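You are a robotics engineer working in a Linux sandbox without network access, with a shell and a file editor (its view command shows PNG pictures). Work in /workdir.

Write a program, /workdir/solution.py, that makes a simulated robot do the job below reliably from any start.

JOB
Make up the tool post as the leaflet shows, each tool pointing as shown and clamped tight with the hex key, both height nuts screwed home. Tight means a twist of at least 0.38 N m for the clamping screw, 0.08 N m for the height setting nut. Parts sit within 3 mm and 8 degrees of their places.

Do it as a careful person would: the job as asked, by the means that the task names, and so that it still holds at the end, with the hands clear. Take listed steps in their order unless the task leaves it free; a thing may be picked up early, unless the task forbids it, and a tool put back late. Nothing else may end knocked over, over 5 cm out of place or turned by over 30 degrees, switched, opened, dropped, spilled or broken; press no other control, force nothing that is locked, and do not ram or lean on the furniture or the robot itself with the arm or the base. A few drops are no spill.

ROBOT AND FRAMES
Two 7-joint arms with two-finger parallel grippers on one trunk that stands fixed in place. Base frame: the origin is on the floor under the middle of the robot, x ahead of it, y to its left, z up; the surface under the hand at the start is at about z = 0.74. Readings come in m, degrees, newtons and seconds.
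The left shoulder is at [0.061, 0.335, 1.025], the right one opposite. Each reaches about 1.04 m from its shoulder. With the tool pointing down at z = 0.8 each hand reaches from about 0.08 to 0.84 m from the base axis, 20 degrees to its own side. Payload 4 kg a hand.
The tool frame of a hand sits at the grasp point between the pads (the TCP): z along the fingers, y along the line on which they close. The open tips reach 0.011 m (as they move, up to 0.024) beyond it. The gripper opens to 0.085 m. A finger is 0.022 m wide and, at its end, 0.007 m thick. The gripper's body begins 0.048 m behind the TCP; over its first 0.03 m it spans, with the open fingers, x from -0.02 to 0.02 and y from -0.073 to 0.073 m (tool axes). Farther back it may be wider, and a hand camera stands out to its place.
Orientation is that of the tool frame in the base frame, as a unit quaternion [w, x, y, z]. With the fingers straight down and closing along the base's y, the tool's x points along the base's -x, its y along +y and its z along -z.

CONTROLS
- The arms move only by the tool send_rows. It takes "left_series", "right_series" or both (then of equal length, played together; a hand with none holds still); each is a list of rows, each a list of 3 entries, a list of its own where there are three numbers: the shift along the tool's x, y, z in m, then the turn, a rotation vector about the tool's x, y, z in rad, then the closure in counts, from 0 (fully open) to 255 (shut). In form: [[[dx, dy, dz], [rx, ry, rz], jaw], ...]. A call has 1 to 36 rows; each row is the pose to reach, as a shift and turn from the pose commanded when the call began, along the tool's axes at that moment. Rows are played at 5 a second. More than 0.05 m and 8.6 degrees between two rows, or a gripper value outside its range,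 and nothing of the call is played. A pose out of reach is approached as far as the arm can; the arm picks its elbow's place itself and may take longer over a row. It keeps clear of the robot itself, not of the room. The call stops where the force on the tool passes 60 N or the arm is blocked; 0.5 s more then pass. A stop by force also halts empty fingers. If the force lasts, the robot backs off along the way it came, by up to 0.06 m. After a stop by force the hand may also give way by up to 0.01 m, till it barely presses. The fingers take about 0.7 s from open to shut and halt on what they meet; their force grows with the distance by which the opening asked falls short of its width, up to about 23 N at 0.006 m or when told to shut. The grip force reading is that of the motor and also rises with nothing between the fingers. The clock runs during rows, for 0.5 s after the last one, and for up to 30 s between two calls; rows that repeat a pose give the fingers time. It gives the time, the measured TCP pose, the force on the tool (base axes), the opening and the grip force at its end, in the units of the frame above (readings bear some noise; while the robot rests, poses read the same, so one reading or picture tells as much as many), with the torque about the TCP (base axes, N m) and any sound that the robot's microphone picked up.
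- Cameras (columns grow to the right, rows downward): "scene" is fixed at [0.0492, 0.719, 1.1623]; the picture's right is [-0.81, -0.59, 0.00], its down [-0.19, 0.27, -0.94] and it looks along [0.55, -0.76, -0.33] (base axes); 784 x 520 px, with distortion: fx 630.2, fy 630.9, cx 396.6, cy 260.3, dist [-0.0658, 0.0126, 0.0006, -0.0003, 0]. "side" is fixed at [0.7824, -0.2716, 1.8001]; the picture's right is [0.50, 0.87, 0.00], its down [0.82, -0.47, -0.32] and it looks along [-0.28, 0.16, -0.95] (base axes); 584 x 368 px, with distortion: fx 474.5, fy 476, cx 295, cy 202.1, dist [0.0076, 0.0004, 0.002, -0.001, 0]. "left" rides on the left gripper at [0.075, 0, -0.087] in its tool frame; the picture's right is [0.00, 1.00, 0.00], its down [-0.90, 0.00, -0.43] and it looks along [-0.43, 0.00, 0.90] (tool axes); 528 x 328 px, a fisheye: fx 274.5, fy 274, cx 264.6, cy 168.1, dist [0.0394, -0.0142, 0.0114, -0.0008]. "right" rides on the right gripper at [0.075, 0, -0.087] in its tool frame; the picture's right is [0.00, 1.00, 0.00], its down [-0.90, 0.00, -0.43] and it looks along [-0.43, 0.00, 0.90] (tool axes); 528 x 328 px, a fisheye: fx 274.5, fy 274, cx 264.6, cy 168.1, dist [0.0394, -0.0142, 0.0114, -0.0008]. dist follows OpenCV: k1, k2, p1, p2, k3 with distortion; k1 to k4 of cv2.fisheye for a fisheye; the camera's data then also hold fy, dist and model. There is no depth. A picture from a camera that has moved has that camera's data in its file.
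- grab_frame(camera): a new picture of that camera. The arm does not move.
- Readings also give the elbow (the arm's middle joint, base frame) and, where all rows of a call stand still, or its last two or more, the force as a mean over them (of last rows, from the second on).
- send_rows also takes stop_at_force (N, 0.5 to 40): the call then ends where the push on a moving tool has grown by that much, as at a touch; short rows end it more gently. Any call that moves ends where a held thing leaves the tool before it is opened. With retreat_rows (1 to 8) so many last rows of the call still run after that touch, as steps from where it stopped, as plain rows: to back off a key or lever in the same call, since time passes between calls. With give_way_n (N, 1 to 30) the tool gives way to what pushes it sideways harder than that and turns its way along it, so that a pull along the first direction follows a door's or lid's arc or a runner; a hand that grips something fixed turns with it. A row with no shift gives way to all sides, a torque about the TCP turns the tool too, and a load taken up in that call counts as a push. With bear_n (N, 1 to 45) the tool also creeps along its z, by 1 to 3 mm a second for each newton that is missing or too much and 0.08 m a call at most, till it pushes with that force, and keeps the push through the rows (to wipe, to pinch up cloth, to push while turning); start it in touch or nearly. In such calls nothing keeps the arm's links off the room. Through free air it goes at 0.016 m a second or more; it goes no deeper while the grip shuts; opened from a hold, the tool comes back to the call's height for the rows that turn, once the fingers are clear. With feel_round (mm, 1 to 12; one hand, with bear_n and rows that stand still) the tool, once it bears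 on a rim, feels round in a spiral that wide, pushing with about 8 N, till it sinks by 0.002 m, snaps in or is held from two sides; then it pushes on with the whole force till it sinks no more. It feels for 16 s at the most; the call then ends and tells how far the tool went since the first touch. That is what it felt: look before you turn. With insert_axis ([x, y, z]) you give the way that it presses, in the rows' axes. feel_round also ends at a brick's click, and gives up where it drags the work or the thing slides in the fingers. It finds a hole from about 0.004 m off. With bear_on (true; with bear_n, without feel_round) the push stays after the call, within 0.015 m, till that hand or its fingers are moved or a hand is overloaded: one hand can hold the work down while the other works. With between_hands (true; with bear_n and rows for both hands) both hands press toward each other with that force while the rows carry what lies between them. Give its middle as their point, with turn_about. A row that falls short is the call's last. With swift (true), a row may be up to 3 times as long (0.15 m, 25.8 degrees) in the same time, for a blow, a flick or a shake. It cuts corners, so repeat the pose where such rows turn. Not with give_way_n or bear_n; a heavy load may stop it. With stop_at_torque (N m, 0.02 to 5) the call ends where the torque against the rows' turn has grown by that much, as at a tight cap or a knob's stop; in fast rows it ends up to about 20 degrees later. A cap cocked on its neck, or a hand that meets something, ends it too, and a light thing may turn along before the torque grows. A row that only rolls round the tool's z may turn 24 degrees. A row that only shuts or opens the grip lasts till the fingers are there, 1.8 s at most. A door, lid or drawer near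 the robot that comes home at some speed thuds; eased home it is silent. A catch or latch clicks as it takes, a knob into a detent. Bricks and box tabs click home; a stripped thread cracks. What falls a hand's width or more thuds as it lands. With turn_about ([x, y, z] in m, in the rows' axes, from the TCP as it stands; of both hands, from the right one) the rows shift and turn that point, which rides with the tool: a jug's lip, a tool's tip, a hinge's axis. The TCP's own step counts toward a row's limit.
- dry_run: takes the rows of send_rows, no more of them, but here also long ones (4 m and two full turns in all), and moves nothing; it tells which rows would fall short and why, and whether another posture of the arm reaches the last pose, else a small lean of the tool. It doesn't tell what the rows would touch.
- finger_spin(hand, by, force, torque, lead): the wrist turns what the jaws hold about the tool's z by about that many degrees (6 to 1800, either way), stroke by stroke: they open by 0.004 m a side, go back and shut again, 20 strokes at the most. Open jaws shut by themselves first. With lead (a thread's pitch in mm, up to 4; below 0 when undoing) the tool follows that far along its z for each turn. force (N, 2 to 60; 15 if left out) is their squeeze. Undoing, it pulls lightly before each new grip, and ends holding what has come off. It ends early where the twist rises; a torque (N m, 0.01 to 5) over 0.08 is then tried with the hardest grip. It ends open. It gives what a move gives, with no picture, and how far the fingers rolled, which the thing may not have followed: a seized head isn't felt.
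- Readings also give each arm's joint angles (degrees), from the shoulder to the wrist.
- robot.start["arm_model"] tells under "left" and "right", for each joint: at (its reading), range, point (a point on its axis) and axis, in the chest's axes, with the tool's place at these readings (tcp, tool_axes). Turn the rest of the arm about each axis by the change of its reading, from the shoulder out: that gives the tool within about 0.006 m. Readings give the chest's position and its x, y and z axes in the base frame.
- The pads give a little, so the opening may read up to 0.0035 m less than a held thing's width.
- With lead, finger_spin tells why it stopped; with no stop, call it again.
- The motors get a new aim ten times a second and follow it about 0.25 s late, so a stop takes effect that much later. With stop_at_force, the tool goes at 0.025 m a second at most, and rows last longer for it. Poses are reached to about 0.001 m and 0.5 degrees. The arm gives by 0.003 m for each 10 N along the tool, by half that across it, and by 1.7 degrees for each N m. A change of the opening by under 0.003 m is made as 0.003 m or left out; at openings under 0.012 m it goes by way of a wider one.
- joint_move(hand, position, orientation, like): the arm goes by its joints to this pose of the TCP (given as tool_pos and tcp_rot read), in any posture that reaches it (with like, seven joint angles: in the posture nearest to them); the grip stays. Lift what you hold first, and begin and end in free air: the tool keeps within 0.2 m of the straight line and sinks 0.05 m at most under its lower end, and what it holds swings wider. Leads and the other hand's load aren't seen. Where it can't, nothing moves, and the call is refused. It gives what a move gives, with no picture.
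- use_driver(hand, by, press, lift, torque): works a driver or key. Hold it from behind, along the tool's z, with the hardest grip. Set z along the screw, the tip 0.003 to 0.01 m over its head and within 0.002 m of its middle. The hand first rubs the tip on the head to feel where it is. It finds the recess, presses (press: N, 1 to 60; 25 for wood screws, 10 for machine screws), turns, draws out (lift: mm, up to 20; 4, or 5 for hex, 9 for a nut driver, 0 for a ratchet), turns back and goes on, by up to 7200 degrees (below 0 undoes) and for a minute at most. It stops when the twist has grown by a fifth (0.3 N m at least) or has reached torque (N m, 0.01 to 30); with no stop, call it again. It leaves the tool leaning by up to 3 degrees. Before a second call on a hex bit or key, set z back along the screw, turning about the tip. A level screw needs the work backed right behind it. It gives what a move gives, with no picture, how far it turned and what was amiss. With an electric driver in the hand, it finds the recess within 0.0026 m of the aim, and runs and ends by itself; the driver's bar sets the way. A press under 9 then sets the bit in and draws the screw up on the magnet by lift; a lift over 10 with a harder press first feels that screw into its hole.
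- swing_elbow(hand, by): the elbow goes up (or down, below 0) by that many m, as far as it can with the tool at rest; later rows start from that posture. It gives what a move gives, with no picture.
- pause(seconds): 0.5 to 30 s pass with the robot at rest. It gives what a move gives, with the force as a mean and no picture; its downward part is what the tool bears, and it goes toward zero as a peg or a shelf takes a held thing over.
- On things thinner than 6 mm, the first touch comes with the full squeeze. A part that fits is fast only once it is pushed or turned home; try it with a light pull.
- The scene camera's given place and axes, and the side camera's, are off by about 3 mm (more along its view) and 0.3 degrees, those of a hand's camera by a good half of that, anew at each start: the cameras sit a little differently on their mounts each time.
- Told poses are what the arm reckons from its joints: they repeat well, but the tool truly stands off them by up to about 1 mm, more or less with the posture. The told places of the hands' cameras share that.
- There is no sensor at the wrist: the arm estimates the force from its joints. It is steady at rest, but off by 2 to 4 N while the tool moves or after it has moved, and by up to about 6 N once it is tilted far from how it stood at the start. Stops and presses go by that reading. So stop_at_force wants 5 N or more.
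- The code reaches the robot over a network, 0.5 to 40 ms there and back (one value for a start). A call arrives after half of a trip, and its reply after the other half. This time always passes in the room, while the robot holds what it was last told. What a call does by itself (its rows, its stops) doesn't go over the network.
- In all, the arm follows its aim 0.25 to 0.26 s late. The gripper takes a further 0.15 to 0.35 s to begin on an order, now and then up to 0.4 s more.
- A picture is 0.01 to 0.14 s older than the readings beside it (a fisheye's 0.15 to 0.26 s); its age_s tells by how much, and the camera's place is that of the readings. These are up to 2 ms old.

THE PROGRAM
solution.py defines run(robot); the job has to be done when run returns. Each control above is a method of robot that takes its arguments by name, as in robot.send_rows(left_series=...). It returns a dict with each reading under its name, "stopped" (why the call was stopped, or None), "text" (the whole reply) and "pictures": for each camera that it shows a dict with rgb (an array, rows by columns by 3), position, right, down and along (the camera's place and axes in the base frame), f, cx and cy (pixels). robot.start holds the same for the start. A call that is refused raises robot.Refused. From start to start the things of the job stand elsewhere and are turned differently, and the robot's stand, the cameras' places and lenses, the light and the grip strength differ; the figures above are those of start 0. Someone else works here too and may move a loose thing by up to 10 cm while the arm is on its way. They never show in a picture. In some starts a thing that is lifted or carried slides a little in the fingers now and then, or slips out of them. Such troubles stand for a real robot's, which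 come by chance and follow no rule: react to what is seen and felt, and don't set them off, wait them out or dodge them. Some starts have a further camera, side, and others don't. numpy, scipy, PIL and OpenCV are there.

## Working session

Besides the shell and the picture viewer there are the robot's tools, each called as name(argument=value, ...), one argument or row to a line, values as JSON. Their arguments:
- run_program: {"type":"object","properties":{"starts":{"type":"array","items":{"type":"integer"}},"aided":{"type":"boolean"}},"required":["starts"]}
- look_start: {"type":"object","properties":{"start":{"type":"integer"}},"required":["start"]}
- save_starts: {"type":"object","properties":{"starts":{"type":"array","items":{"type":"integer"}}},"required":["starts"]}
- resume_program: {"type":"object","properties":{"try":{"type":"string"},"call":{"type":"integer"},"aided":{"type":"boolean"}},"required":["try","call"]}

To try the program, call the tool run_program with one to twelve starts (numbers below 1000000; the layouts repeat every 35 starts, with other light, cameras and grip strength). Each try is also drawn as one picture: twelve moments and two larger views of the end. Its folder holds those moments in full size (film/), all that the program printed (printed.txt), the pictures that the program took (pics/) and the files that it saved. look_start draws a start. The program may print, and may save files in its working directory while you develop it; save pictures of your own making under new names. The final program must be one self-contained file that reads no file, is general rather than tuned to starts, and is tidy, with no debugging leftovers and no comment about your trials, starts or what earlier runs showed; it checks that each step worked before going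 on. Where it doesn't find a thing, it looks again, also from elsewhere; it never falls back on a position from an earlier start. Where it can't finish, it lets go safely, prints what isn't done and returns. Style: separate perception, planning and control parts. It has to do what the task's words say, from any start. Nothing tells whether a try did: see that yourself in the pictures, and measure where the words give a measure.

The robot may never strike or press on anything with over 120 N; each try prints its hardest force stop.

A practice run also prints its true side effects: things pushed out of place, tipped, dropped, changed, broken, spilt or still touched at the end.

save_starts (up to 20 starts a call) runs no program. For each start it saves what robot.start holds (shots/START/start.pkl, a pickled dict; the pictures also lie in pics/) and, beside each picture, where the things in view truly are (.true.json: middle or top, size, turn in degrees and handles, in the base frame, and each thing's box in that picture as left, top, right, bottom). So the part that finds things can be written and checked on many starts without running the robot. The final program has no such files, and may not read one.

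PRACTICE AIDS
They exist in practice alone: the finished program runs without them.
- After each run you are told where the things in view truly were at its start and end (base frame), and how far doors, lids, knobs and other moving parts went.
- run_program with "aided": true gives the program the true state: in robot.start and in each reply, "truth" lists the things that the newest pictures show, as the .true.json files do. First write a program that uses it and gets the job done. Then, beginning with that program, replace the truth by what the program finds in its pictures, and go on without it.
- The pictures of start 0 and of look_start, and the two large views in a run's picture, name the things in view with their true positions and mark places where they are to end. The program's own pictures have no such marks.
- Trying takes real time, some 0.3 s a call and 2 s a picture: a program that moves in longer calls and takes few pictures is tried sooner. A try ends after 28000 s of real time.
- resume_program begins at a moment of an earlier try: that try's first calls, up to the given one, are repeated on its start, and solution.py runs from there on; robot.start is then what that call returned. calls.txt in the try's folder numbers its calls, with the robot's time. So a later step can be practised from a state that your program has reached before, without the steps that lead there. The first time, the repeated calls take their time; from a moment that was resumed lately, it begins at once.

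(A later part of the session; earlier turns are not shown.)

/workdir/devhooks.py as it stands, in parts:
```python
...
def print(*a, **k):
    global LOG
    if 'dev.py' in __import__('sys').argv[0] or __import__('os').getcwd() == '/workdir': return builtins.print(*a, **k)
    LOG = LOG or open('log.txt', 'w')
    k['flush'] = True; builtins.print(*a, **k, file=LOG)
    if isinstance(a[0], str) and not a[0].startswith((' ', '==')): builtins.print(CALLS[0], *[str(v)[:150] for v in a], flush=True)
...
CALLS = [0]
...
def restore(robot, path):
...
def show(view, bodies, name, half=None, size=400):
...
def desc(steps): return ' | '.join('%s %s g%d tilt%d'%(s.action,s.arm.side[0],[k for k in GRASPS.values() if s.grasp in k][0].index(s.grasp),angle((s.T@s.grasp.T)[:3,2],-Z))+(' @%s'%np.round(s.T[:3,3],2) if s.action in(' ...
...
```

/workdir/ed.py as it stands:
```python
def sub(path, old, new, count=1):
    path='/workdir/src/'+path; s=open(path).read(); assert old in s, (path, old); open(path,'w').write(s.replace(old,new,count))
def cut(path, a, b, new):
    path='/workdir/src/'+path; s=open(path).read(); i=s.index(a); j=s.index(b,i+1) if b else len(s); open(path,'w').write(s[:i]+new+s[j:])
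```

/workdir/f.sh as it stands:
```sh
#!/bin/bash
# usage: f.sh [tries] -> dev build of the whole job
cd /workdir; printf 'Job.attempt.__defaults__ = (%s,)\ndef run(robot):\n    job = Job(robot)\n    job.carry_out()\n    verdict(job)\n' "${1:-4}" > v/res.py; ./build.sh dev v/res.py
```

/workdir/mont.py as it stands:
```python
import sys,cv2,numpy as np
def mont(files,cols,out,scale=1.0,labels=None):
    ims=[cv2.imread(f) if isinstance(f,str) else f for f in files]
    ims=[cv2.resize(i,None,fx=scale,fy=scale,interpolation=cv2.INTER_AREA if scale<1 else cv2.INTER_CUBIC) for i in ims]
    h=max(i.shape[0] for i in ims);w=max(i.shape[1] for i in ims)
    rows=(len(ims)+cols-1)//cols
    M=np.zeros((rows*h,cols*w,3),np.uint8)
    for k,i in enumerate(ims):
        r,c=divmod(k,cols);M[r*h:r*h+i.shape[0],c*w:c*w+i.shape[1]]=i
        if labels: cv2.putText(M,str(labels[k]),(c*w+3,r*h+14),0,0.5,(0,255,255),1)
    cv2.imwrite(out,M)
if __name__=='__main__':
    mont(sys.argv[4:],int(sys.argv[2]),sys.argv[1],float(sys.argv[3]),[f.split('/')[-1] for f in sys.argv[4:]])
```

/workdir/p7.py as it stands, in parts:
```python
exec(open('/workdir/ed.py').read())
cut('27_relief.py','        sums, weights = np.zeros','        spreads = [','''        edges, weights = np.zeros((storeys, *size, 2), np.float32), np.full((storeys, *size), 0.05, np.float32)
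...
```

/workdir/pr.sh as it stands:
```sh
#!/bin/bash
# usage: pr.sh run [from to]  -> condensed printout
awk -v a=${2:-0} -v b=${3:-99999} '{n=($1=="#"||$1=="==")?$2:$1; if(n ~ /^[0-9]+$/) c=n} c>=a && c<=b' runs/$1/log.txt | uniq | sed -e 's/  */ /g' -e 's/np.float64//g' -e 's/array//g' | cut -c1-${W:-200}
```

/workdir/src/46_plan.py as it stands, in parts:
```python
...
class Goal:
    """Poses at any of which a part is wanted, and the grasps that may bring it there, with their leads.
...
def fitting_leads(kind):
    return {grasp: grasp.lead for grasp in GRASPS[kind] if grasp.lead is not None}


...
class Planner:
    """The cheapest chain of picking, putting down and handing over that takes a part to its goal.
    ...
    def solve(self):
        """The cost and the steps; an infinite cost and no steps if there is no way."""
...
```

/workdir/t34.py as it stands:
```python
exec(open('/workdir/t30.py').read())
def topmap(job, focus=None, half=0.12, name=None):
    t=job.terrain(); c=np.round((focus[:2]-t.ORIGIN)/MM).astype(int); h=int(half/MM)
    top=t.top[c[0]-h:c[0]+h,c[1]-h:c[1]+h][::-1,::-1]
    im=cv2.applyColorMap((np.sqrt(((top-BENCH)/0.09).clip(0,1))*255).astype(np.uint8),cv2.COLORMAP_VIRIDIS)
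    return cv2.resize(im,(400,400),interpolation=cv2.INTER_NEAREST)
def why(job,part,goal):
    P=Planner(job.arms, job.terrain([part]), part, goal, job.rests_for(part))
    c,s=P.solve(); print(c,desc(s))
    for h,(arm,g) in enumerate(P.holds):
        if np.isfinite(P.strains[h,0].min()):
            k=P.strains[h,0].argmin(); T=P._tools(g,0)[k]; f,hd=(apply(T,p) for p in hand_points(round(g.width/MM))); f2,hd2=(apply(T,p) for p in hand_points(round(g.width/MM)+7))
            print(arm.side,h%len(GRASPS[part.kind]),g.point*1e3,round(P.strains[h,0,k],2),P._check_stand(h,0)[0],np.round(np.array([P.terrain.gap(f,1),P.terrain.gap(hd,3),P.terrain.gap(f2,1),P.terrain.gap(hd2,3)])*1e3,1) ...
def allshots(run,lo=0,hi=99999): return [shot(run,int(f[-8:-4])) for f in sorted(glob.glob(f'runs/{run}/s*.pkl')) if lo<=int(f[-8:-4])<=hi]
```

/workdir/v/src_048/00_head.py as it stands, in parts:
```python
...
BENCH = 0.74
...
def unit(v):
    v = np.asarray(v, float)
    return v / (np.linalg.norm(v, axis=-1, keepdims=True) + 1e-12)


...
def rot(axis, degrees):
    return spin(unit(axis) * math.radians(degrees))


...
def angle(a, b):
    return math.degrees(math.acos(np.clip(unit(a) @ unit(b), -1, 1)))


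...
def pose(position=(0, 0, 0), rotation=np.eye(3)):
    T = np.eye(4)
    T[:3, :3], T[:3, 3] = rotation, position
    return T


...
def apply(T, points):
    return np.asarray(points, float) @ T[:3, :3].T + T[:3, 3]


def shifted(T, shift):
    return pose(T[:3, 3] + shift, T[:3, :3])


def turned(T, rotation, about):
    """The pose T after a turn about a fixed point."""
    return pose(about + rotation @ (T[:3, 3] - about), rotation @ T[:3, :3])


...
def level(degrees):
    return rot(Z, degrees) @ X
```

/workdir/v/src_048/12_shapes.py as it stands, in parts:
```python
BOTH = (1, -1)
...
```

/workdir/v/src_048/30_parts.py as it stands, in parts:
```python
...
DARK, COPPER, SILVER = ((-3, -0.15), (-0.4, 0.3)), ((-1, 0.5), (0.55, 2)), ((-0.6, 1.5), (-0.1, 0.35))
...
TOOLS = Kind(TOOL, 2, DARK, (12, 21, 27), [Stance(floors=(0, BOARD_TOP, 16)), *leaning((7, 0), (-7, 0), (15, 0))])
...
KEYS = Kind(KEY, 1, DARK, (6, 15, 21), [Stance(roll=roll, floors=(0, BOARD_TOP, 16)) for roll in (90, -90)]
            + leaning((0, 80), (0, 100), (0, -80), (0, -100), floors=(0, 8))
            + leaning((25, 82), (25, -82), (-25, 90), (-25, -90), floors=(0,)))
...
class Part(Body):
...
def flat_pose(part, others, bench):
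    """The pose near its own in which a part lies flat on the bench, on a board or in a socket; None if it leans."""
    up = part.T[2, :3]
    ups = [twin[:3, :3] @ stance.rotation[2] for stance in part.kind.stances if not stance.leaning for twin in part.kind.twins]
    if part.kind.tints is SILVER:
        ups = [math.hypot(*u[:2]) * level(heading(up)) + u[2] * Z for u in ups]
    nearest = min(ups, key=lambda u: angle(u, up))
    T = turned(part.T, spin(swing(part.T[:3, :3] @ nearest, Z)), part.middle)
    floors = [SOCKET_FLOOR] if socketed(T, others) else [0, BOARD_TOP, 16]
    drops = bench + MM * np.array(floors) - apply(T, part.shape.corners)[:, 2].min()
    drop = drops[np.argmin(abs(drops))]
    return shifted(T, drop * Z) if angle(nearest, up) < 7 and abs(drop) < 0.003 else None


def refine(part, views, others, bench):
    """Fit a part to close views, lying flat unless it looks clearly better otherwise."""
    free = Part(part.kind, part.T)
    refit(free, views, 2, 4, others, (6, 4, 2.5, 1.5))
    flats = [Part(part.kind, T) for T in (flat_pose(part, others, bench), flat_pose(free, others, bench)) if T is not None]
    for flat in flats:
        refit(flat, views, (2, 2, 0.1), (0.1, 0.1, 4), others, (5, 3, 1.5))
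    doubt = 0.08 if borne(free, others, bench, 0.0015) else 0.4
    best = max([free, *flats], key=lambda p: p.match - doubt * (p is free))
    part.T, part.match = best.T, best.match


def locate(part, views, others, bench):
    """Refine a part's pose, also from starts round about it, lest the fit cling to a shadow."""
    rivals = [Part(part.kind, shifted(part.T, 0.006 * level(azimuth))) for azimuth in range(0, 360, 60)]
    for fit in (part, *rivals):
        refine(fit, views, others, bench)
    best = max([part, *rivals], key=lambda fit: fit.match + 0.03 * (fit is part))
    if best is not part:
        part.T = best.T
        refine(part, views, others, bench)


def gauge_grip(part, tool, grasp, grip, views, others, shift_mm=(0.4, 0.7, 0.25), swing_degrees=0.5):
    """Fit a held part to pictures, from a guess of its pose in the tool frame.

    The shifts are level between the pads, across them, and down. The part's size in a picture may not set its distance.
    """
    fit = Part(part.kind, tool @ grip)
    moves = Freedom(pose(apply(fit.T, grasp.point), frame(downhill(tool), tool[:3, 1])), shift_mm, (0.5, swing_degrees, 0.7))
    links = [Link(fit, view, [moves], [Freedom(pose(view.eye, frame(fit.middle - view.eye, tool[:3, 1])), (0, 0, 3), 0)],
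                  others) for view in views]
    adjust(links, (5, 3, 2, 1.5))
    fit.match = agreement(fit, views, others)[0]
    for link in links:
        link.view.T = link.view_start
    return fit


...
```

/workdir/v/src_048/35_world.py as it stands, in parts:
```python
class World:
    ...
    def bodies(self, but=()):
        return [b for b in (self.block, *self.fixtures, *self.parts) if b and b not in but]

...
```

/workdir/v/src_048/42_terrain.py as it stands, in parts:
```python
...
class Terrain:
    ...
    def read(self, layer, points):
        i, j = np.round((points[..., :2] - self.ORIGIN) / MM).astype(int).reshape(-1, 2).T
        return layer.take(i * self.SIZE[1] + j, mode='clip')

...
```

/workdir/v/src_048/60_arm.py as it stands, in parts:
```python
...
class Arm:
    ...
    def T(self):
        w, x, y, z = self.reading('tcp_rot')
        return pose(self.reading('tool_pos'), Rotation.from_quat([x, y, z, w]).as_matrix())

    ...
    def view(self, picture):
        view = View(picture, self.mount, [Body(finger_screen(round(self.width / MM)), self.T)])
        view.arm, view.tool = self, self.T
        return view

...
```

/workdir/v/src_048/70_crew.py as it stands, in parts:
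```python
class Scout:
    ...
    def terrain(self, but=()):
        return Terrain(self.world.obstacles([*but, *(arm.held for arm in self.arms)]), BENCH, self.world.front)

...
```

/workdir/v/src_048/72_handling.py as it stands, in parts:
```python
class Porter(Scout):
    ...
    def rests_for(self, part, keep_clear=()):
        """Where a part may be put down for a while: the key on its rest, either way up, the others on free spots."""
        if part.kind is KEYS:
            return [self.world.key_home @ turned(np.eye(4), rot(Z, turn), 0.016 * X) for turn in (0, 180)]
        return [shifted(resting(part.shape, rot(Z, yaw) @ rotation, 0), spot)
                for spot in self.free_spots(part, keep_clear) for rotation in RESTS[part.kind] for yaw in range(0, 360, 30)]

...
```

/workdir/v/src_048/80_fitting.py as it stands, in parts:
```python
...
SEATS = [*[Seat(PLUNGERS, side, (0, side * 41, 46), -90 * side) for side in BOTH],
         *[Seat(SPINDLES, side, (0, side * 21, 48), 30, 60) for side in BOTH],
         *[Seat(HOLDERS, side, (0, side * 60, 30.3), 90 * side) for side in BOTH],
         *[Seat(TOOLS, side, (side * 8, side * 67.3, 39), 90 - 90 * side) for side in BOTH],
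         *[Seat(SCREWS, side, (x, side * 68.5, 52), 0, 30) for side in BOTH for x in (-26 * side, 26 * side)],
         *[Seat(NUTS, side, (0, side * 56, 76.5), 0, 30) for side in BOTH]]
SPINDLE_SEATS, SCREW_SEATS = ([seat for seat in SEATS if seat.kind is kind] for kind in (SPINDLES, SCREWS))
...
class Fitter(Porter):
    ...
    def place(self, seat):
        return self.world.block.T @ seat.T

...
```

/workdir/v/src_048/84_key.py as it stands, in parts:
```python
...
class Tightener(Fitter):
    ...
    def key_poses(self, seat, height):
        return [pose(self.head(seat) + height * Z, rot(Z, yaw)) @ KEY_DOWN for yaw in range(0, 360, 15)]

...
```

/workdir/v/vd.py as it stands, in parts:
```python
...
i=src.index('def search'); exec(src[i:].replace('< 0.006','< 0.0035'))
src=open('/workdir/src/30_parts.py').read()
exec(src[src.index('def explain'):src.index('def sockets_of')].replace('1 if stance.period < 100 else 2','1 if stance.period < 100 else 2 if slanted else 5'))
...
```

```bash
cd /workdir; cat t30.py; cat ed.py; sed -n 1,200p devhooks.py 2>/dev/null | head -120
```

```text
exec(open('/workdir/dev.py').read())
true_things=truth
exec(open('/workdir/devhooks.py').read())
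def shot(run,n):
    d=pickle.load(open(f'/workdir/runs/{run}/s%04d.pkl'%n,'rb')); v=View(d['pic'],d['mount'],[Body(finger_screen(round(d['width']/MM)),d['T'])]); v.tool=d['T']; v.side=d['side']; return v
def sub(path, old, new, count=1):
    path='/workdir/src/'+path; s=open(path).read(); assert old in s, (path, old); open(path,'w').write(s.replace(old,new,count))
def cut(path, a, b, new):
    path='/workdir/src/'+path; s=open(path).read(); i=s.index(a); j=s.index(b,i+1) if b else len(s); open(path,'w').write(s[:i]+new+s[j:])


import pickle, time, os, re
np.set_printoptions(precision=2, suppress=True, linewidth=200)
_call = Arm.call
import builtins
LOG = None
def print(*a, **k):
    global LOG
    if 'dev.py' in __import__('sys').argv[0] or __import__('os').getcwd() == '/workdir': return builtins.print(*a, **k)
    LOG = LOG or open('log.txt', 'w')
    k['flush'] = True; builtins.print(*a, **k, file=LOG)
    if isinstance(a[0], str) and not a[0].startswith((' ', '==')): builtins.print(CALLS[0], *[str(v)[:150] for v in a], flush=True)
def verdict(job):
    if job.world.home is None or 'truth' not in job.robot.start: return
    seen = {}
    for arm in job.arms:
        try: views = job.close_views(arm, job.world.block.middle, 1, 0.26)
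        except Trouble: continue
        for v in views:
            for t in v.truth or []: seen[t['name'], tuple(np.round(t['centre'], 2))] = t
    job.let_be()
    block = [t for t in seen.values() if 'block' in t['name']]
    spindles = [t for t in seen.values() if 'spindle' in t['name'] and abs(t['centre'][2] - 0.81) < 0.01]
    B = job.world.block.T
    if block: B = pose([*block[0]['centre'][:2], BENCH], B[:3, :3])
    elif len(spindles) == 2: B = pose([*np.mean([t['centre'][:2] for t in spindles], 0), BENCH], B[:3, :3])
    out = []
    for seat in SEATS[2:]:
        c = apply(B @ seat.T, seat.kind.shape.corners); c = (c.min(0) + c.max(0)) / 2
        ts = [t for t in seen.values() if seat.kind.name in t['name'] and ('holder' in t['name']) == (seat.kind is HOLDERS) and 'board' not in t['name']]
        t = min(ts, key=lambda t: np.linalg.norm(t['centre'] - c), default=None)
        if t is None: out.append(seat.name[4:] + ' unseen'); continue
        d = (t['centre'] - c) @ B[:3, :3] / MM
        turn = 0 if seat.kind.round else min(abs(wrap(t['yaw'] - heading((B @ T)[:3, 0]) - {TOOLS: 90}.get(seat.kind, 0))) for T in seat.poses) if seat.kind is not SPINDLES else abs((t['yaw'] - heading(B[:3, 0])) % 60 - 30)
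        if np.linalg.norm(d) > 2.2 or turn > 5 or t['tilt'] > 3: out.append('%s %s turn %d tilt %d' % (seat.name[4:], np.round(d, 1), turn, t['tilt']))
    print('VERDICT', 'fine' if not out else out, 'wall', round(time.time() - T0))
SHOTS = []
CALLS = [0]
T0 = time.time()
def look(self, name=''):
    r = self.robot.grab_frame(camera=self.side); pic = r['pictures'][self.side]
    CALLS[0] += 1
    pickle.dump({'pic': pic, 'side': self.side, 'T': self.T, 'width': self.width, 'name': name, 'mount': self.mount}, open('s%04d.pkl' % CALLS[0], 'wb'))
    v = self.view(pic); v.number = CALLS[0]; v.truth = r.get('truth')
    return v
def call(self, control, **a):
    CALLS[0] += 1
    try:
        return _call(self, control, **a)
    except Trouble as e:
        if 'refused' in str(e): CALLS[0] -= 1
        raise
    finally:
        r = self.readings
        ex = [l for l in r['text'].split('\n') if l and not l.startswith(('left_', 'right_', 'chest', 't:')) and 'joints allow' not in l]
        ex = [l.split('; the commanded')[0].replace('the force on the tool changed by as much as was asked', 'force') for l in ex]
        if ex: print('  #', CALLS[0], r.get('t'), control, ex, self.force)
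Arm.look, Arm.call = look, call
GLOBALS = {'block': BLOCK, 'rest': REST, 'leaflet': LEAFLET, 'L': BOARDS[1], 'R': BOARDS[-1], **{'shape ' + k.name: k.shape for k in KINDS}, **{'kind ' + k.name: k for k in KINDS},
           **{s.name: s for s in SEATS}, **{f'grasp {k.name} {i}': g for k in KINDS for i, g in enumerate(GRASPS[k])}}
CLASSES = {c.__name__: c for c in (Job, Arm, World, Body, Part, Reach)}
def save(job, name, step=None):
    ids = {id(v): k for k, v in GLOBALS.items()}; ids[id(job.robot)] = 'robot'; ids.update({id(c): 'class ' + n for n, c in CLASSES.items()}); ids[id(job.arms[0].readings)] = 'readings'
    class P(pickle.Pickler):
        def persistent_id(self, o): return 'view' if isinstance(o, View) else ids.get(id(o))
    with open(name + '.state', 'wb') as f: P(f).dump((job, CALLS[0], step, {k: v for k, v in job.arms[0].readings.items() if k not in ('pictures', 'truth')}))
def restore(robot, path):
    readings = {}
    class U(pickle.Unpickler):
        def persistent_load(self, k): return {'robot': robot, 'view': None, 'readings': readings}[k] if k in ('robot', 'view', 'readings') else CLASSES[k[6:]] if k.startswith('class ') else GLOBALS[k]
    job, CALLS[0], step, old = U(open('/workdir/runs/' + path + '.state', 'rb')).load()
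    readings.update(old)
    if robot: readings.update(robot.start)
    for p in job.world.parts: p.views = []
    job.step = step
    for a in job.arms: a.stand = pose([0.42, a.sign * 0.52, 1.05], rot(Z, a.sign * 130) @ DOWN)
    if not hasattr(job.world, 'key_home'): job.world.key_home = getattr(job, 'key_home', None); job.key_used = job.world.key_home is not None
    return job
def resume(robot, path, last=None):
    job = restore(robot, path)
    names = [n for n, _ in job.steps()]
    if last:
        steps = job.steps()[:names.index(last) + 1]; job.steps = lambda: steps
    job.carry_out(names.index(job.step))
    if not last: verdict(job)
def show(view, bodies, name, half=None, size=400):
    uv = view.project(apply(bodies[0].T, bodies[0].shape.corners)); c = (uv.min(0) + uv.max(0)) / 2; h = half or max((uv.max(0) - uv.min(0)).max() / 2 * 1.5, 30)
    s = size / 2 / h; M = np.array([[s, 0, size / 2 - s * c[0]], [0, s, size / 2 - s * c[1]]])
    im = cv2.warpAffine(view.rgb[:, :, ::-1].copy(), M, (size, size), flags=cv2.INTER_CUBIC); im = (255 * (im / 255.) ** 0.7).astype(np.uint8)
    for b in bodies[:1] + [b for b in bodies[1:] if np.linalg.norm(b.middle - bodies[0].middle) < 0.12]:
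        t = Trace(b, view, 2, [o for o in bodies if o is not b])
        for p, k in zip(t.pixels, t.match()): cv2.circle(im, tuple(np.round((s * (p - c) + size / 2) * 16).astype(int).tolist()), 14, (0, int(255 * k), int(255 * (1 - k))), -1, cv2.LINE_AA, 4)
    cv2.putText(im, '%d %s' % (CALLS[0], name), (3, 14), 0, 0.5, (0, 255, 255), 1)
    cv2.imwrite('o%04d_%s.jpg' % (CALLS[0], name.replace(' ', '_')), im)
def desc(steps): return ' | '.join('%s %s g%d tilt%d'%(s.action,s.arm.side[0],[k for k in GRASPS.values() if s.grasp in k][0].index(s.grasp),angle((s.T@s.grasp.T)[:3,2],-Z))+(' @%s'%np.round(s.T[:3,3],2) if s.action in('put','pass') else '') for s in steps)
def note(name, *values, view=None, bodies=(), steps=None, job=None):
    if job:
        drift(job)
        print('==', CALLS[0], *values, 't', job.arms[0].readings['t'], 'wall', round(time.time() - T0), 'cpu', round(time.process_time()), flush=True)
        steps = vars(job).pop('steps', None)
        if values[0] in dict(job.steps()): save(job, 'c%04d' % CALLS[0], values[0])
        if steps: job.steps = steps
        return
    if view is not None and getattr(view, 'truth', None) and name != 'block':
        b = bodies[0]; c = apply(b.T, b.shape.corners); c = (c.min(0) + c.max(0)) / 2
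        ts = [t for t in view.truth if {'ends': 'tool'}.get(b.shape.name, b.shape.name) in t['name'] and ('holder' in t['name']) == (b.shape.name == 'holder') and 'board' not in t['name']]
        if ts:
            t = min(ts, key=lambda t: np.linalg.norm(t['centre'] - c))
            values = (*values, 'TRUE', (t['centre'] - c) / MM, 'yaw', t['yaw'], round(heading(b.T[:3, 0])), 'tilt', t['tilt'], round(angle(b.T[:3, 2], Z), 1))
    print('  ', CALLS[0], name, *[round(float(v), 2) if isinstance(v, (float, np.floating)) else v for v in values], desc(steps) if steps else '', flush=True)
    if view is not None: show(view, bodies, name)
def truth(arm, name, radius=0.12):
    r = arm.robot.grab_frame(camera=arm.side); CALLS[0] += 1
    for t in r.get('truth') or []:
        if name in t['name'] and np.linalg.norm(np.array(t['centre'][:2]) - arm.T[:2, 3]) < radius: print('   truth', t['name'], t['centre'], t['yaw'], t['tilt'])
def nearest(w, kind, xy):
    return min((p for p in w.parts if p.kind is kind), key=lambda p: np.linalg.norm(p.middle[:2] - xy))
def rel(crew, T): return (inverse(crew.world.block.T) @ T)[:3, 3] / MM
def at(crew, x, y, z, yaw=0): return crew.world.block.T @ pose(np.array([x, y, z]) * MM, rot(Z, yaw))
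```

```bash
cd /workdir; W=170 ./pr.sh 048_start10 100 470 | grep -v "stops so far\| # " | head -120
```

```text
 105 inspect plunger [-0.01 0.34 0.1 ] 0.7 TRUE [ 0.38 -0.74 0.12] yaw -160.0 19 tilt 0 0.0 
 105 plan plunger 3.52 pick l g0 tilt0 | place l g0 tilt0
 109 hover [-0.13 -0.06 -0.05] 0.7 TRUE [ 0.46 -0.55 0.17] yaw -160.0 -160 tilt 0 0.0 
 111 took 15.9 15.8 42.6 
 113 gauge [-0.23 0.69 0.03] [0.01 0.81 0.88] 0.87 TRUE [ 0.05 -0.04 -0.2 ] yaw -161.0 -161 tilt 0 0.8 
 113 plan plunger 3.01 place l g0 tilt0
 117 block [ 0.4 -0.42 0. ] 0.75 
 117 gauge [-0.72 0.05 -0.2 ] [-0.02 0.05 -0.05] 0.9 TRUE [-0.11 -0.66 -0.24] yaw -89.0 -89 tilt 1 0.2 
 119 insert [ 0.15 52.83 45.57] -0.17 
 120 deeper [ 0.28 50.84 45.72] [-0.5 1.6 1.1] 
 125 flush 0.22 [-1. 2.1 1. ] 
 130 block [-0.26 0.77 0. ] 0.82 
 130 examine [-0.15 -0.05 0.04] 0.7 TRUE [ 0.51 -1.25 -0.26] yaw -89.0 -89 tilt 0 0.5 
 130 warmth 1.01 
 131 DRIFT left plunger [-0.5 0. -1. 0. ]
== 131 fit the right plunger 0 t 226.7 wall 916 cpu 86
 131 plan plunger 8.92 pick l g4 tilt19 | put l g4 tilt20 @[0.57 0.14 0.74] | pick r g1 tilt0 | place r g1 tilt0
 138 inspect plunger [-0.43 0.11 -0.15] 0.62 TRUE [ 1.53 -0.68 0.15] yaw -8.0 172 tilt 0 0.0 
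 138 plan plunger 8.86 pick l g4 tilt20 | put l g4 tilt20 @[0.57 0.14 0.74] | pick r g1 tilt0 | place r g1 tilt0
 142 hover [ 0.36 -0.07 -0.06] 0.75 TRUE [ 1.16 -0.63 0.2 ] yaw -8.0 172 tilt 0 0.1 
 143 missed [0.7 0.44 2.85] 32.1 [-0.3 -1.4 1.1] 
fit the right plunger: the fingers did not get hold of the plunger
== 146 fit the right plunger 1 t 258.6 wall 940 cpu 87
 146 plan plunger 9.77 pick l g5 tilt20 | put l g5 tilt20 @[0.57 0.14 0.74] | pick r g1 tilt0 | place r g1 tilt0
 153 inspect plunger [-0.1 -0.45 0.07] 0.66 TRUE [ 1.27 -0.18 0.13] yaw -8.0 172 tilt 0 0.0 
 153 plan plunger 9.77 pick l g5 tilt20 | put l g5 tilt20 @[0.57 0.14 0.74] | pick r g1 tilt0 | place r g1 tilt0
 157 hover [-1.12 0.71 -0.09] 0.76 TRUE [ 2.35 -0.89 0.21] yaw -8.0 172 tilt 0 0.1 
 159 took 15.9 15.8 42.3 
 161 gauge [-0.84 -0.26 -0.03] [-0.06 -0.85 -0.02] 0.8 TRUE [ 1.12 -0.73 -0.21] yaw -8.0 172 tilt 0 1.0 
 161 plan plunger 8.13 put l g5 tilt20 @[0.57 0.14 0.74] | pick r g1 tilt0 | place r g1 tilt0
 165 gauge [0.95 0.98 0.04] [ 0.22 1.94 -0.22] 0.86 TRUE [-0.21 -1.12 -0.37] yaw -150.0 30 tilt 1 1.8 
 169 plan plunger 3.13 pick r g1 tilt0 | place r g1 tilt0
 179 inspect plunger [ 0.41 -0.67 -0.07] 0.65 TRUE [-0.41 -0.33 0.12] yaw -150.0 29 tilt 0 0.1 
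 179 plan plunger 3.13 pick r g1 tilt0 | place r g1 tilt0
 183 hover [ 0.42 -0.07 -0.09] 0.7 TRUE [-0.88 -0.15 0.22] yaw -150.0 29 tilt 0 0.1 
 185 took 15.9 15.8 42.7 
 187 slid? 0.64 0.73 
 187 gauge [0.15 1.49 0.09] [ 0.13 -0.51 -0.26] 0.64 TRUE [-1.53 0.38 0.32] yaw -151.0 29 tilt 0 0.6 
 187 plan plunger 3.08 place r g1 tilt0
fit the right plunger: a plunger is not where it should be
== 190 fit the right plunger 2 t 347.1 wall 1008 cpu 92
 210 gone key [520.29 9.68 758.96] 
 210 found [('key', ([516.85, 8.83, 759.93]), (0.75)), ('plunger', ([515.44, 36.09, 757.36]), (0.83))] {} 
 210 plan plunger inf 
 217 inspect plunger [ 0.58 -0.25 -0.45] 0.7 TRUE [-0.02 -0.85 0.09] yaw -65.0 115 tilt 0 0.1 
 217 plan plunger inf 
 224 pushed True [40. 0. 0.] [39.15 -0.07 -2.37] 
fit the right plunger: a plunger is not where it should be
== 226 fit the right plunger 3 t 418.0 wall 1075 cpu 101
 247 found [('plunger', ([554.55, 35.06, 756.29]), (0.7))] {} 
 247 plan plunger 3.12 pick r g1 tilt1 | place r g1 tilt0
 256 inspect plunger [ 0.81 -0.67 0.64] 0.68 TRUE [-0.37 0.61 0.07] yaw -65.0 114 tilt 0 0.0 
 256 plan plunger 3.09 pick r g1 tilt0 | place r g1 tilt0
 260 hover [-0.34 -0.53 -0. ] 0.76 TRUE [-0.18 1.05 0.09] yaw -65.0 -65 tilt 0 0.1 
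 262 took 15.9 15.8 43.1 
 264 gauge [-0.19 0.5 0.07] [-0.04 -1.23 -0.03] 0.73 TRUE [ 0.05 0.29 -0.34] yaw -65.0 -65 tilt 1 1.3 
 264 plan plunger 3.08 place r g1 tilt0
 268 block [ 1.6 -1.57 0. ] 0.66 
 268 gauge [ 0.13 1.46 -0.08] [ 0.08 0.61 -0.48] 0.68 TRUE [-1.27 -1.13 0.12] yaw 91.0 92 tilt 1 0.6 
 270 insert [ 0.51 -52.68 46.35] -0.32 
 271 deeper [ 0.89 -50.86 46.37] [-2.9 -4.2 -2. ] 
 276 flush -0.02 [-1.6 -1.9 -0.1] 
 281 block [-1.08 -0.7 0. ] 0.81 
 281 examine [0.14 0.02 0.08] 0.73 TRUE [-0.38 0.87 -0.29] yaw 90.0 91 tilt 0 0.4 
 281 warmth 1.01 
 282 DRIFT right plunger [-0.5 0. -0.9 -1. ]
== 282 fit the left spindle 0 t 520.5 wall 1167 cpu 108
 282 plan spindle 0.09 pick l g0 tilt0 | place l g0 tilt0
 290 inspect spindle [-0.19 0.13 -2.5 ] 0.62 TRUE [ 0.96 -0.61 2.28] yaw 75.0 75 tilt 1 0.1 
 290 plan spindle 0.09 pick l g1 tilt0 | place l g1 tilt0
 294 hover [ 0.26 -1.22 0.07] 0.61 TRUE [0.73 0.61 2.22] yaw 75.0 75 tilt 1 0.1 
 296 took 14.0 13.9 42.6 
 298 slid? 0.6 0.61 
 298 gauge [0.16 0.37 0.07] [ 1.31 -0.59 0.07] 0.6 TRUE [0.85 0.93 1.98] yaw 74.0 75 tilt 2 1.4 
 298 plan spindle 0.08 place l g1 tilt0
fit the left spindle: a spindle is not where it should be
== 300 fit the left spindle 1 t 555.0 wall 1198 cpu 111
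 318 found [('spindle', ([671.86, 263.69, 758.33]), (0.64))] {} 
 318 plan spindle 8.67 pick l g21 tilt0 | put l g21 tilt0 @[0.71 0.22 0.76] | pick l g5 tilt15 | place l g5 tilt66
 325 inspect spindle [-0.2 -0.09 0.5 ] 0.71 TRUE [ 0.06 -0.96 -0.83] yaw 109.0 -37 tilt 82 81.9 
 325 plan spindle 8.65 pick l g21 tilt0 | put l g21 tilt0 @[0.71 0.22 0.76] | pick l g5 tilt15 | place l g5 tilt66
 329 hover [-2.01 3.52 0.75] 0.63 TRUE [-0.03 -0.73 -0.78] yaw 109.0 144 tilt 82 81.9 
 331 took 45.1 44.0 42.4 
 333 gauge [-0.07 -0.24 -0.02] [ 0.33 -0.3 0.65] 0.72 TRUE [ 0.18 -0.9 -1.63] yaw 109.0 145 tilt 82 81.4 
 333 plan spindle 6.14 put l g21 tilt0 @[0.71 0.22 0.76] | pick l g5 tilt15 | place l g5 tilt66
 337 gauge [0.34 0.18 0.11] [0.05 0.04 0.01] 0.75 TRUE [ 0.52 -0.85 -1.35] yaw 176.0 -89 tilt 83 82.0 
 341 plan spindle 1.14 pick l g5 tilt15 | place l g5 tilt66
 348 inspect spindle [ 4.09 -0.77 0.44] 0.72 TRUE [ 0.63 -1.3 -0.87] yaw 177.0 -21 tilt 82 81.9 
 348 plan spindle 1.14 pick l g5 tilt14 | place l g5 tilt66
 352 hover [ 6.02 -0.36 -1.12] 0.68 TRUE [ 0.11 -0.96 -0.81] yaw 177.0 -22 tilt 82 81.9 
 353 missed [-3.92 0.08 11.58] 30.5 [-0.8 -1.3 -0.3] 
fit the left spindle: the fingers did not get hold of the spindle
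== 356 fit the left spindle 2 t 649.6 wall 1277 cpu 121
 356 plan spindle 1.31 pick l g4 tilt14 | place l g4 tilt66
 364 inspect spindle [-0.13 0.07 0.08] 0.66 TRUE [ 0.13 -1.03 -0.9 ] yaw 177.0 -23 tilt 82 82.0 
 364 plan spindle 1.31 pick l g4 tilt15 | place l g4 tilt66
 368 hover [ 4.89 0.16 -0.93] 0.71 TRUE [ 0.4 -1.28 -0.85] yaw 177.0 -23 tilt 82 81.9 
 369 missed [-2.76 0.21 10.32] 29.7 [ 0.7 -0.9 0.5] 
fit the left spindle: the fingers did not get hold of the spindle
== 372 fit the left spindle 3 t 677.4 wall 1300 cpu 123
 372 plan spindle 2.18 pick l g6 tilt0 | place l g6 tilt81
 380 inspect spindle [0.08 0.05 0.01] 0.66 TRUE [ 0.33 -1.33 -0.86] yaw 177.0 -22 tilt 82 82.0 
 380 plan spindle 2.18 pick l g6 tilt0 | place l g6 tilt81
 386 pushed False [ -0. -52. 0.] [ 1.17 -48.73 0.12] 
fit the left spindle: a spindle is not where it should be
== 388 fit the left spindle 4 t 705.6 wall 1324 cpu 126
 407 found [('spindle', ([719. , 187.57, 755.7 ]), (0.61))] {} 
 407 plan spindle 0.1 pick l g2 tilt42 | place l g2 tilt19
 414 inspect spindle [0.08 0.12 0.08] 0.62 TRUE [ 0.91 -0.71 0.18] yaw 180.0 40 tilt 62 61.8 
 414 plan spindle 0.1 pick l g2 tilt41 | place l g2 tilt19
 418 hover [ 1.95 0.63 -0.43] 0.72 TRUE [ 0.69 -1.34 0.25] yaw 180.0 -47 tilt 62 61.7 
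 419 missed [ 1.21 -0.17 1.8 ] 29.7 [ 1.5 -2.4 1. ] 
fit the left spindle: the fingers did not get hold of the spindle
== 422 fit the left spindle 5 t 761.0 wall 1376 cpu 131
 422 plan spindle 0.12 pick l g3 tilt41 | place l g3 tilt19
 430 inspect spindle [ 0.14 -0.49 0.75] 0.61 TRUE [ 0.58 -0.77 -0.38] yaw 180.0 -40 tilt 62 61.2 
 430 plan spindle 0.12 pick l g3 tilt41 | place l g3 tilt19
 434 hover [ 0.73 0.5 -0.15] 0.44 TRUE [ 0.57 -1.19 -0.88] yaw 180.0 -57 tilt 62 61.6 
 436 took 14.3 13.9 43.1 
 438 gauge [ 0.39 -0.57 0.1 ] [-2.05 0.55 0.82] 0.66 TRUE [-1.26 -1.1 -1.15] yaw 173.0 -57 tilt 63 62.7 
```

```bash
cd /workdir; W=200 ./pr.sh 048_start10 140 146; W=200 ./pr.sh 048_start10 348 372;  python3 mont.py v/a.png 3 1 runs/048_start10/o0142_hover.jpg runs/048_start10/o0348_inspect.jpg runs/048_start10/o0352_hover.jpg runs/048_start10/o0368_hover.jpg runs/048_start10/o0414_inspect.jpg runs/048_start10/o0418_hover.jpg; sed -n 1,200p src/40_reach.py
```

```text
 142 hover [ 0.36 -0.07 -0.06] 0.75 TRUE [ 1.16 -0.63 0.2 ] yaw -8.0 172 tilt 0 0.1 
 143 missed [0.7 0.44 2.85] 32.1 [-0.3 -1.4 1.1] 
fit the right plunger: the fingers did not get hold of the plunger
== 146 fit the right plunger 1 t 258.6 wall 940 cpu 87
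 146 plan plunger 9.77 pick l g5 tilt20 | put l g5 tilt20 @[0.57 0.14 0.74] | pick r g1 tilt0 | place r g1 tilt0
 348 inspect spindle [ 4.09 -0.77 0.44] 0.72 TRUE [ 0.63 -1.3 -0.87] yaw 177.0 -21 tilt 82 81.9 
 348 plan spindle 1.14 pick l g5 tilt14 | place l g5 tilt66
 352 hover [ 6.02 -0.36 -1.12] 0.68 TRUE [ 0.11 -0.96 -0.81] yaw 177.0 -22 tilt 82 81.9 
 # 353 647.0 send_rows ['left hand out of reach, approached as far as the arm can: row 10 (row 10: joint 4 at its end (1 is at the shoulder); short by 0.004 m and 2.0 degrees)'] [-0.8 -1.3 -0.3]
 353 missed [-3.92 0.08 11.58] 30.5 [-0.8 -1.3 -0.3] 
fit the left spindle: the fingers did not get hold of the spindle
== 356 fit the left spindle 2 t 649.6 wall 1277 cpu 121
 356 plan spindle 1.31 pick l g4 tilt14 | place l g4 tilt66
 364 inspect spindle [-0.13 0.07 0.08] 0.66 TRUE [ 0.13 -1.03 -0.9 ] yaw 177.0 -23 tilt 82 82.0 
 364 plan spindle 1.31 pick l g4 tilt15 | place l g4 tilt66
 368 hover [ 4.89 0.16 -0.93] 0.71 TRUE [ 0.4 -1.28 -0.85] yaw 177.0 -23 tilt 82 81.9 
 # 369 673.0 send_rows ['left hand out of reach, approached as far as the arm can: row 11 (row 11: joint 4 at its end (1 is at the shoulder); short by 0.005 m and 3.0 degrees)'] [ 0.7 -0.9 0.5]
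 369 missed [-2.76 0.21 10.32] 29.7 [ 0.7 -0.9 0.5] 
fit the left spindle: the fingers did not get hold of the spindle
== 372 fit the left spindle 3 t 677.4 wall 1300 cpu 123
 372 plan spindle 2.18 pick l g6 tilt0 | place l g6 tilt81
# ======================================================================================================
# Planning
# ======================================================================================================

DOWN = np.diag([-1.0, 1.0, -1.0])
CAMERA = pose([0.075, 0, -0.087], frame([-0.43, 0, 0.903], [-0.903, 0, -0.43]))


class Reach:
    """What an arm can reach with its elbow up."""

    def __init__(self, model, chest):
        points, tool_z = np.array(model['point']), np.array(model['tool_axes'][2])
        self.shoulder = chest + points[1]
        self.upper, self.fore = np.linalg.norm(points[3] - points[1]), np.linalg.norm(points[5] - points[3])
        self.hand = np.linalg.norm(np.array(model['tcp']) - points[5])
        self.roll_sign = np.sign(np.dot(model['axis'][6], tool_z))

    def posture(self, poses):
        """Distance from shoulder to wrist, bend of the wrist and roll of the last joint, for poses of the tool."""
        T = np.asarray(poses)
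        z = T[..., :3, 2]
        span = T[..., :3, 3] - self.hand * z - self.shoulder
        length = np.linalg.norm(span, axis=-1, keepdims=True)
        along = span / length
        a = (self.upper ** 2 - self.fore ** 2 + length ** 2) / (2 * length)
        elbow = a * along + np.sqrt((self.upper ** 2 - a ** 2).clip(0)) * unit(Z - along * along[..., 2:])
        forearm = unit(span - elbow)
        hinge = np.cross(z, forearm)
        bend = np.degrees(np.arccos((forearm * z).sum(-1).clip(-1, 1)))
        roll = np.degrees(np.arctan2((hinge * T[..., :3, 0]).sum(-1), (hinge * T[..., :3, 1]).sum(-1)))
        return length[..., 0], bend, roll

    def slack(self, poses):
        """How much farther the arm could stretch."""
        return self.upper + self.fore - self.posture(poses)[0]

    def strain(self, poses, roll=None):
        """0 for an easy pose, growing towards the arm's limits, infinite beyond them."""
        length, bend, own_roll = self.posture(poses)
        roll = own_roll if roll is None else roll
        slack = self.upper + self.fore - length
        nearness = np.array([(0.06 - slack) / 0.052, (0.45 - length) / 0.13, (bend - 95) / 17, (52 - bend) / 22,
                             (abs(roll) - 110) / 58]).clip(0)
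        return np.where(nearness.max(0) > 1, np.inf, (nearness ** 2).sum(0))

    def line(self, start, goal, roll, step=0.045, turn=8.0):
        """Poses on a straight way, rolling the way round that the last joint (now at `roll`) allows."""
        leans = [swing(-Z, T[:3, 2]) for T in (start, goal)]
        yaws = [heading(-(spin(-lean) @ T[:3, 0])) for lean, T in zip(leans, (start, goal))]
        short = wrap(yaws[1] - yaws[0])
        best = None
        for by in (short, short - math.copysign(360, short)):
            sweep = abs(by) + math.degrees(np.linalg.norm(leans[1] - leans[0]))
            n = max(1, math.ceil(np.linalg.norm(goal[:3, 3] - start[:3, 3]) / step), math.ceil(sweep / turn))
            poses = [pose(start[:3, 3] + t * (goal - start)[:3, 3],
                          spin(leans[0] + t * (leans[1] - leans[0])) @ rot(Z, yaws[0] + t * by) @ DOWN)
                     for t in np.arange(n + 1) / n]
            rolls = np.unwrap(np.r_[roll, self.posture(poses)[2]], period=360)[1:]
            if best is None or abs(rolls[-1]) < abs(best[1][-1]):
                best = poses[1:], rolls[1:]
            if abs(rolls[-1]) < 180:
                break
        return best


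def camera_pose(target, azimuth, dip, distance):
    """Tool pose whose camera looks at the target, facing that azimuth and dipped so far below the level."""
    along = rot(Z, azimuth) @ rot(Y, dip)
    return pose(np.asarray(target) - distance * along[:, 0], frame(along[:, 0], along[:, 2])) @ inverse(CAMERA)
```

View /workdir/v/a.png

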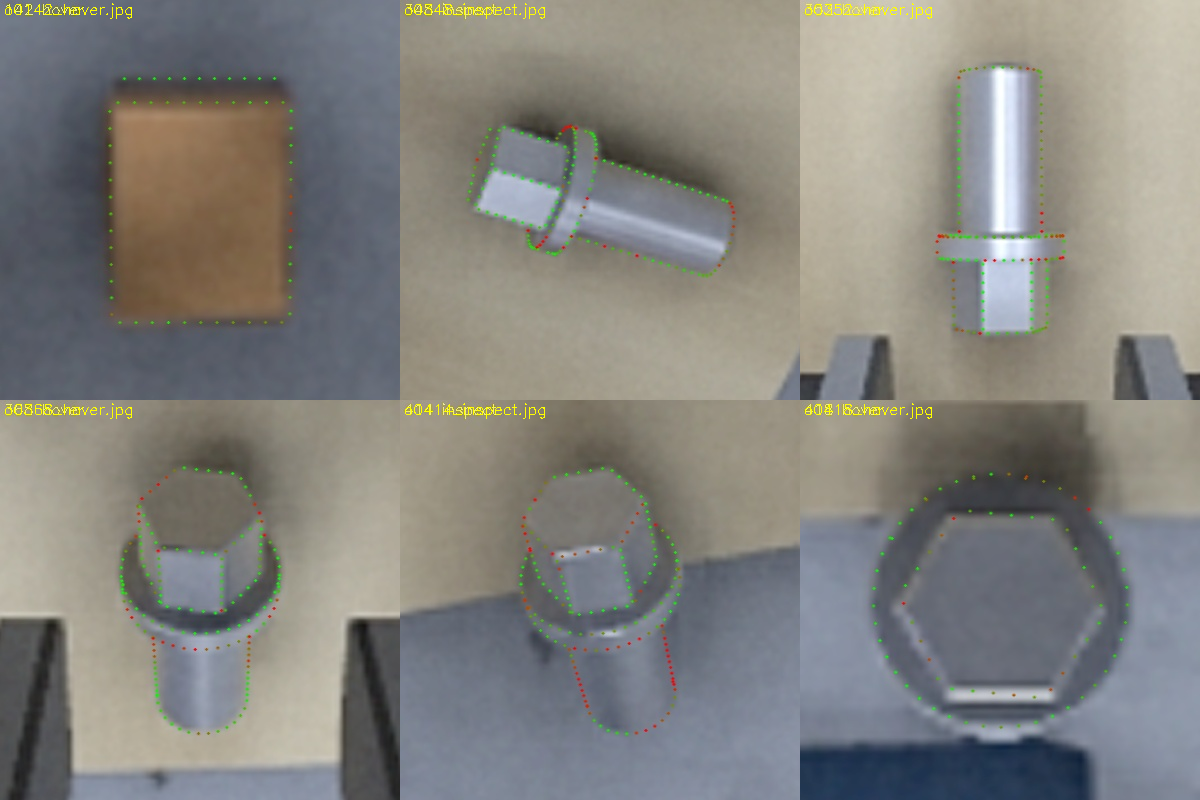

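```bash
cd /workdir; cat > /tmp/e1.py <<'E'
exec(open('/workdir/ed.py').read())
# tools lie flat on their sides too
sub('30_parts.py', """    if part.kind.tints is SILVER:
        ups = [math.hypot""", """    if part.kind is TOOLS:
        ups += [Y, -Y]
    if part.kind.tints is SILVER:
        ups = [math.hypot""")
sub('30_parts.py', """    part.T, part.match = best.T, best.match


def locate""", """    part.T, part.match = shifted(best.T, max(0.0, bench - apply(best.T, part.shape.corners)[:, 2].min()) * Z), best.match


def locate""")
cut('30_parts.py', 'def locate', 'def gauge_grip', '''def locate(part, views, others, bench):
    """Refine a part's pose, also from starts round about it, lest the fit cling to a shadow or to a wrong slant."""
    starts = [shifted(part.T, 0.006 * level(azimuth)) for azimuth in range(0, 360, 60)]
    refine(part, views, others, bench)
    for _ in range(3):
        if part.match < (0.55 if part.kind.tints is SILVER else 0.65):
            starts += [turned(part.T, rot(axis, turn), part.middle) for axis in part.T[:3, :3].T for turn in (-20, 20)]
            starts += [shifted(part.T, 0.008 * sign * unit(part.middle - view.eye)) for view in views[:2] for sign in BOTH]
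            starts += [part.T @ pose(rotation=rot(Z, turn)) for turn in (-70, -45, 45, 70) if part.kind is KEYS]
        rivals, starts = [Part(part.kind, T) for T in starts], []
        for rival in rivals:
            refine(rival, views, others, bench)
        best = max([part, *rivals], key=lambda fit: fit.match + 0.03 * (fit is part))
        if best is part:
            break
        part.T = best.T
        refine(part, views, others, bench)


''')
E
python3 /tmp/e1.py; ./f.sh 7; cat > t70.py <<'E'
exec(open('/workdir/t34.py').read())
for run, st, kind, ns in (('048_start19','c1153',KEYS,(1140,1144)),('048_start19','c1170',KEYS,(1174,1178)),('048_start20','c0306',TOOLS,(307,314))):
    job=restore(None,run+'/'+st); w=job.world
    views=allshots(run,*ns); print([v.side for v in views], len(views))
    part=min((p for p in w.parts if p.kind is kind), key=lambda p: np.linalg.norm(p.middle-views[-1].eye))
    t=time.process_time(); locate(part,views[-2:],w.bodies([part]),BENCH)
    c=apply(part.T,part.shape.corners); print(run,(c.min(0)+c.max(0))/2*1e3,part.match,angle(part.T[:3,2],Z),angle(part.T[:3,1],Z),time.process_time()-t)
    for k,v in enumerate(views[-2:]): CALLS[0]=ns[0]+k; show(v,[part],'t')
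    if kind is KEYS:
        job.key_used=True
        P=Planner(job.arms, job.terrain([part]), part, Goal(job.key_poses(SCREW_SEATS[3],0.005), fitting_leads(KEYS), 0.015*Z, job.arms[0]), job.rests_for(part)); c,s=P.solve(); print(c,desc(s))
    else:
        why(job,part,Goal([job.place(SEATS[6])],{g:l for g,l in fitting_leads(TOOLS).items() if g.point[0]<0}))
E
rm -f o*_t.jpg; python3 t70.py 2>&1 | cut -c1-200 | head -40; python3 mont.py v/a.png 3 1 o*_t.jpg; rm -f o*_t.jpg
```

```text
3035 solution.py
['right', 'right'] 2
048_start19 [604.94  -7.28 755.87] 0.7518853927870724 72.12569369069242 68.3123796965902 1.193810707
inf 
['right', 'right'] 2
048_start19 [609.84  -8.47 755.9 ] 0.7377686782547842 72.1668309580056 69.14889891302383 1.781543869
inf 
['right', 'right'] 2
048_start20 [482.68 220.58 746.01] 0.739867022062986 89.80533363081916 179.7807936367536 0.7322488259999993
14.245390978203774 pick r g27 tilt0 | pass l g1 tilt50 @[ 0.51 -0.    0.94] | put l g1 tilt0 @[0.64 0.28 0.74] | pick l g5 tilt0 | place l g5 tilt0
left 29 [-42.  -1.   6.] 0.01 inf [-4.4 24.7 -4.3 24.8]
left 32 [-3. -1.  6.] 1.67 1.6736874786079456 [ 1.4 26.9  1.6 27.1]
left 33 [-3. -1.  6.] 0.92 0.9215186001539334 [ 1.4 26.9  1.6 27.1]
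left 35 [-3. -1.  6.] 0.01 inf [-4.5 16.1 -4.4 16.2]
left 38 [38. -1.  6.] 1.34 inf [-1.1 26.9 -1.  27. ]
left 39 [38. -1.  6.] 0.54 inf [-1.1 26.9 -1.  27. ]
left 41 [38. -1.  6.] 0.01 inf [-4.6 16.1 -6.2 16.2]
right 26 [-42.  -1.   6.] 0.12 0.11572505280536734 [ 1.5 35.5  1.6 35.6]
right 27 [-42.  -1.   6.] 0.01 0.007703949657027403 [ 1.5 35.5  1.6 35.6]
right 30 [-42.  -1.   6.] 0.24 inf [-4.4 24.8 -4.2 24.9]
right 31 [-42.  -1.   6.] 0.24 inf [-4.4 24.8 -4.2 24.9]
right 32 [-3. -1.  6.] 0.41 0.405566495417705 [ 1.4 26.9  1.6 27.1]
right 33 [-3. -1.  6.] 0.27 0.2677306772545379 [ 1.4 26.9  1.6 27.1]
right 36 [-3. -1.  6.] 0.18 inf [-4.4 24.7 -4.3 24.8]
right 37 [-3. -1.  6.] 0.18 inf [-4.4 24.7 -4.3 24.8]
right 42 [38. -1.  6.] 0.12 inf [-4.5 22.5 -6.2 22.6]
right 43 [38. -1.  6.] 0.12 inf [-4.5 23.2 -6.2 22.6]
```

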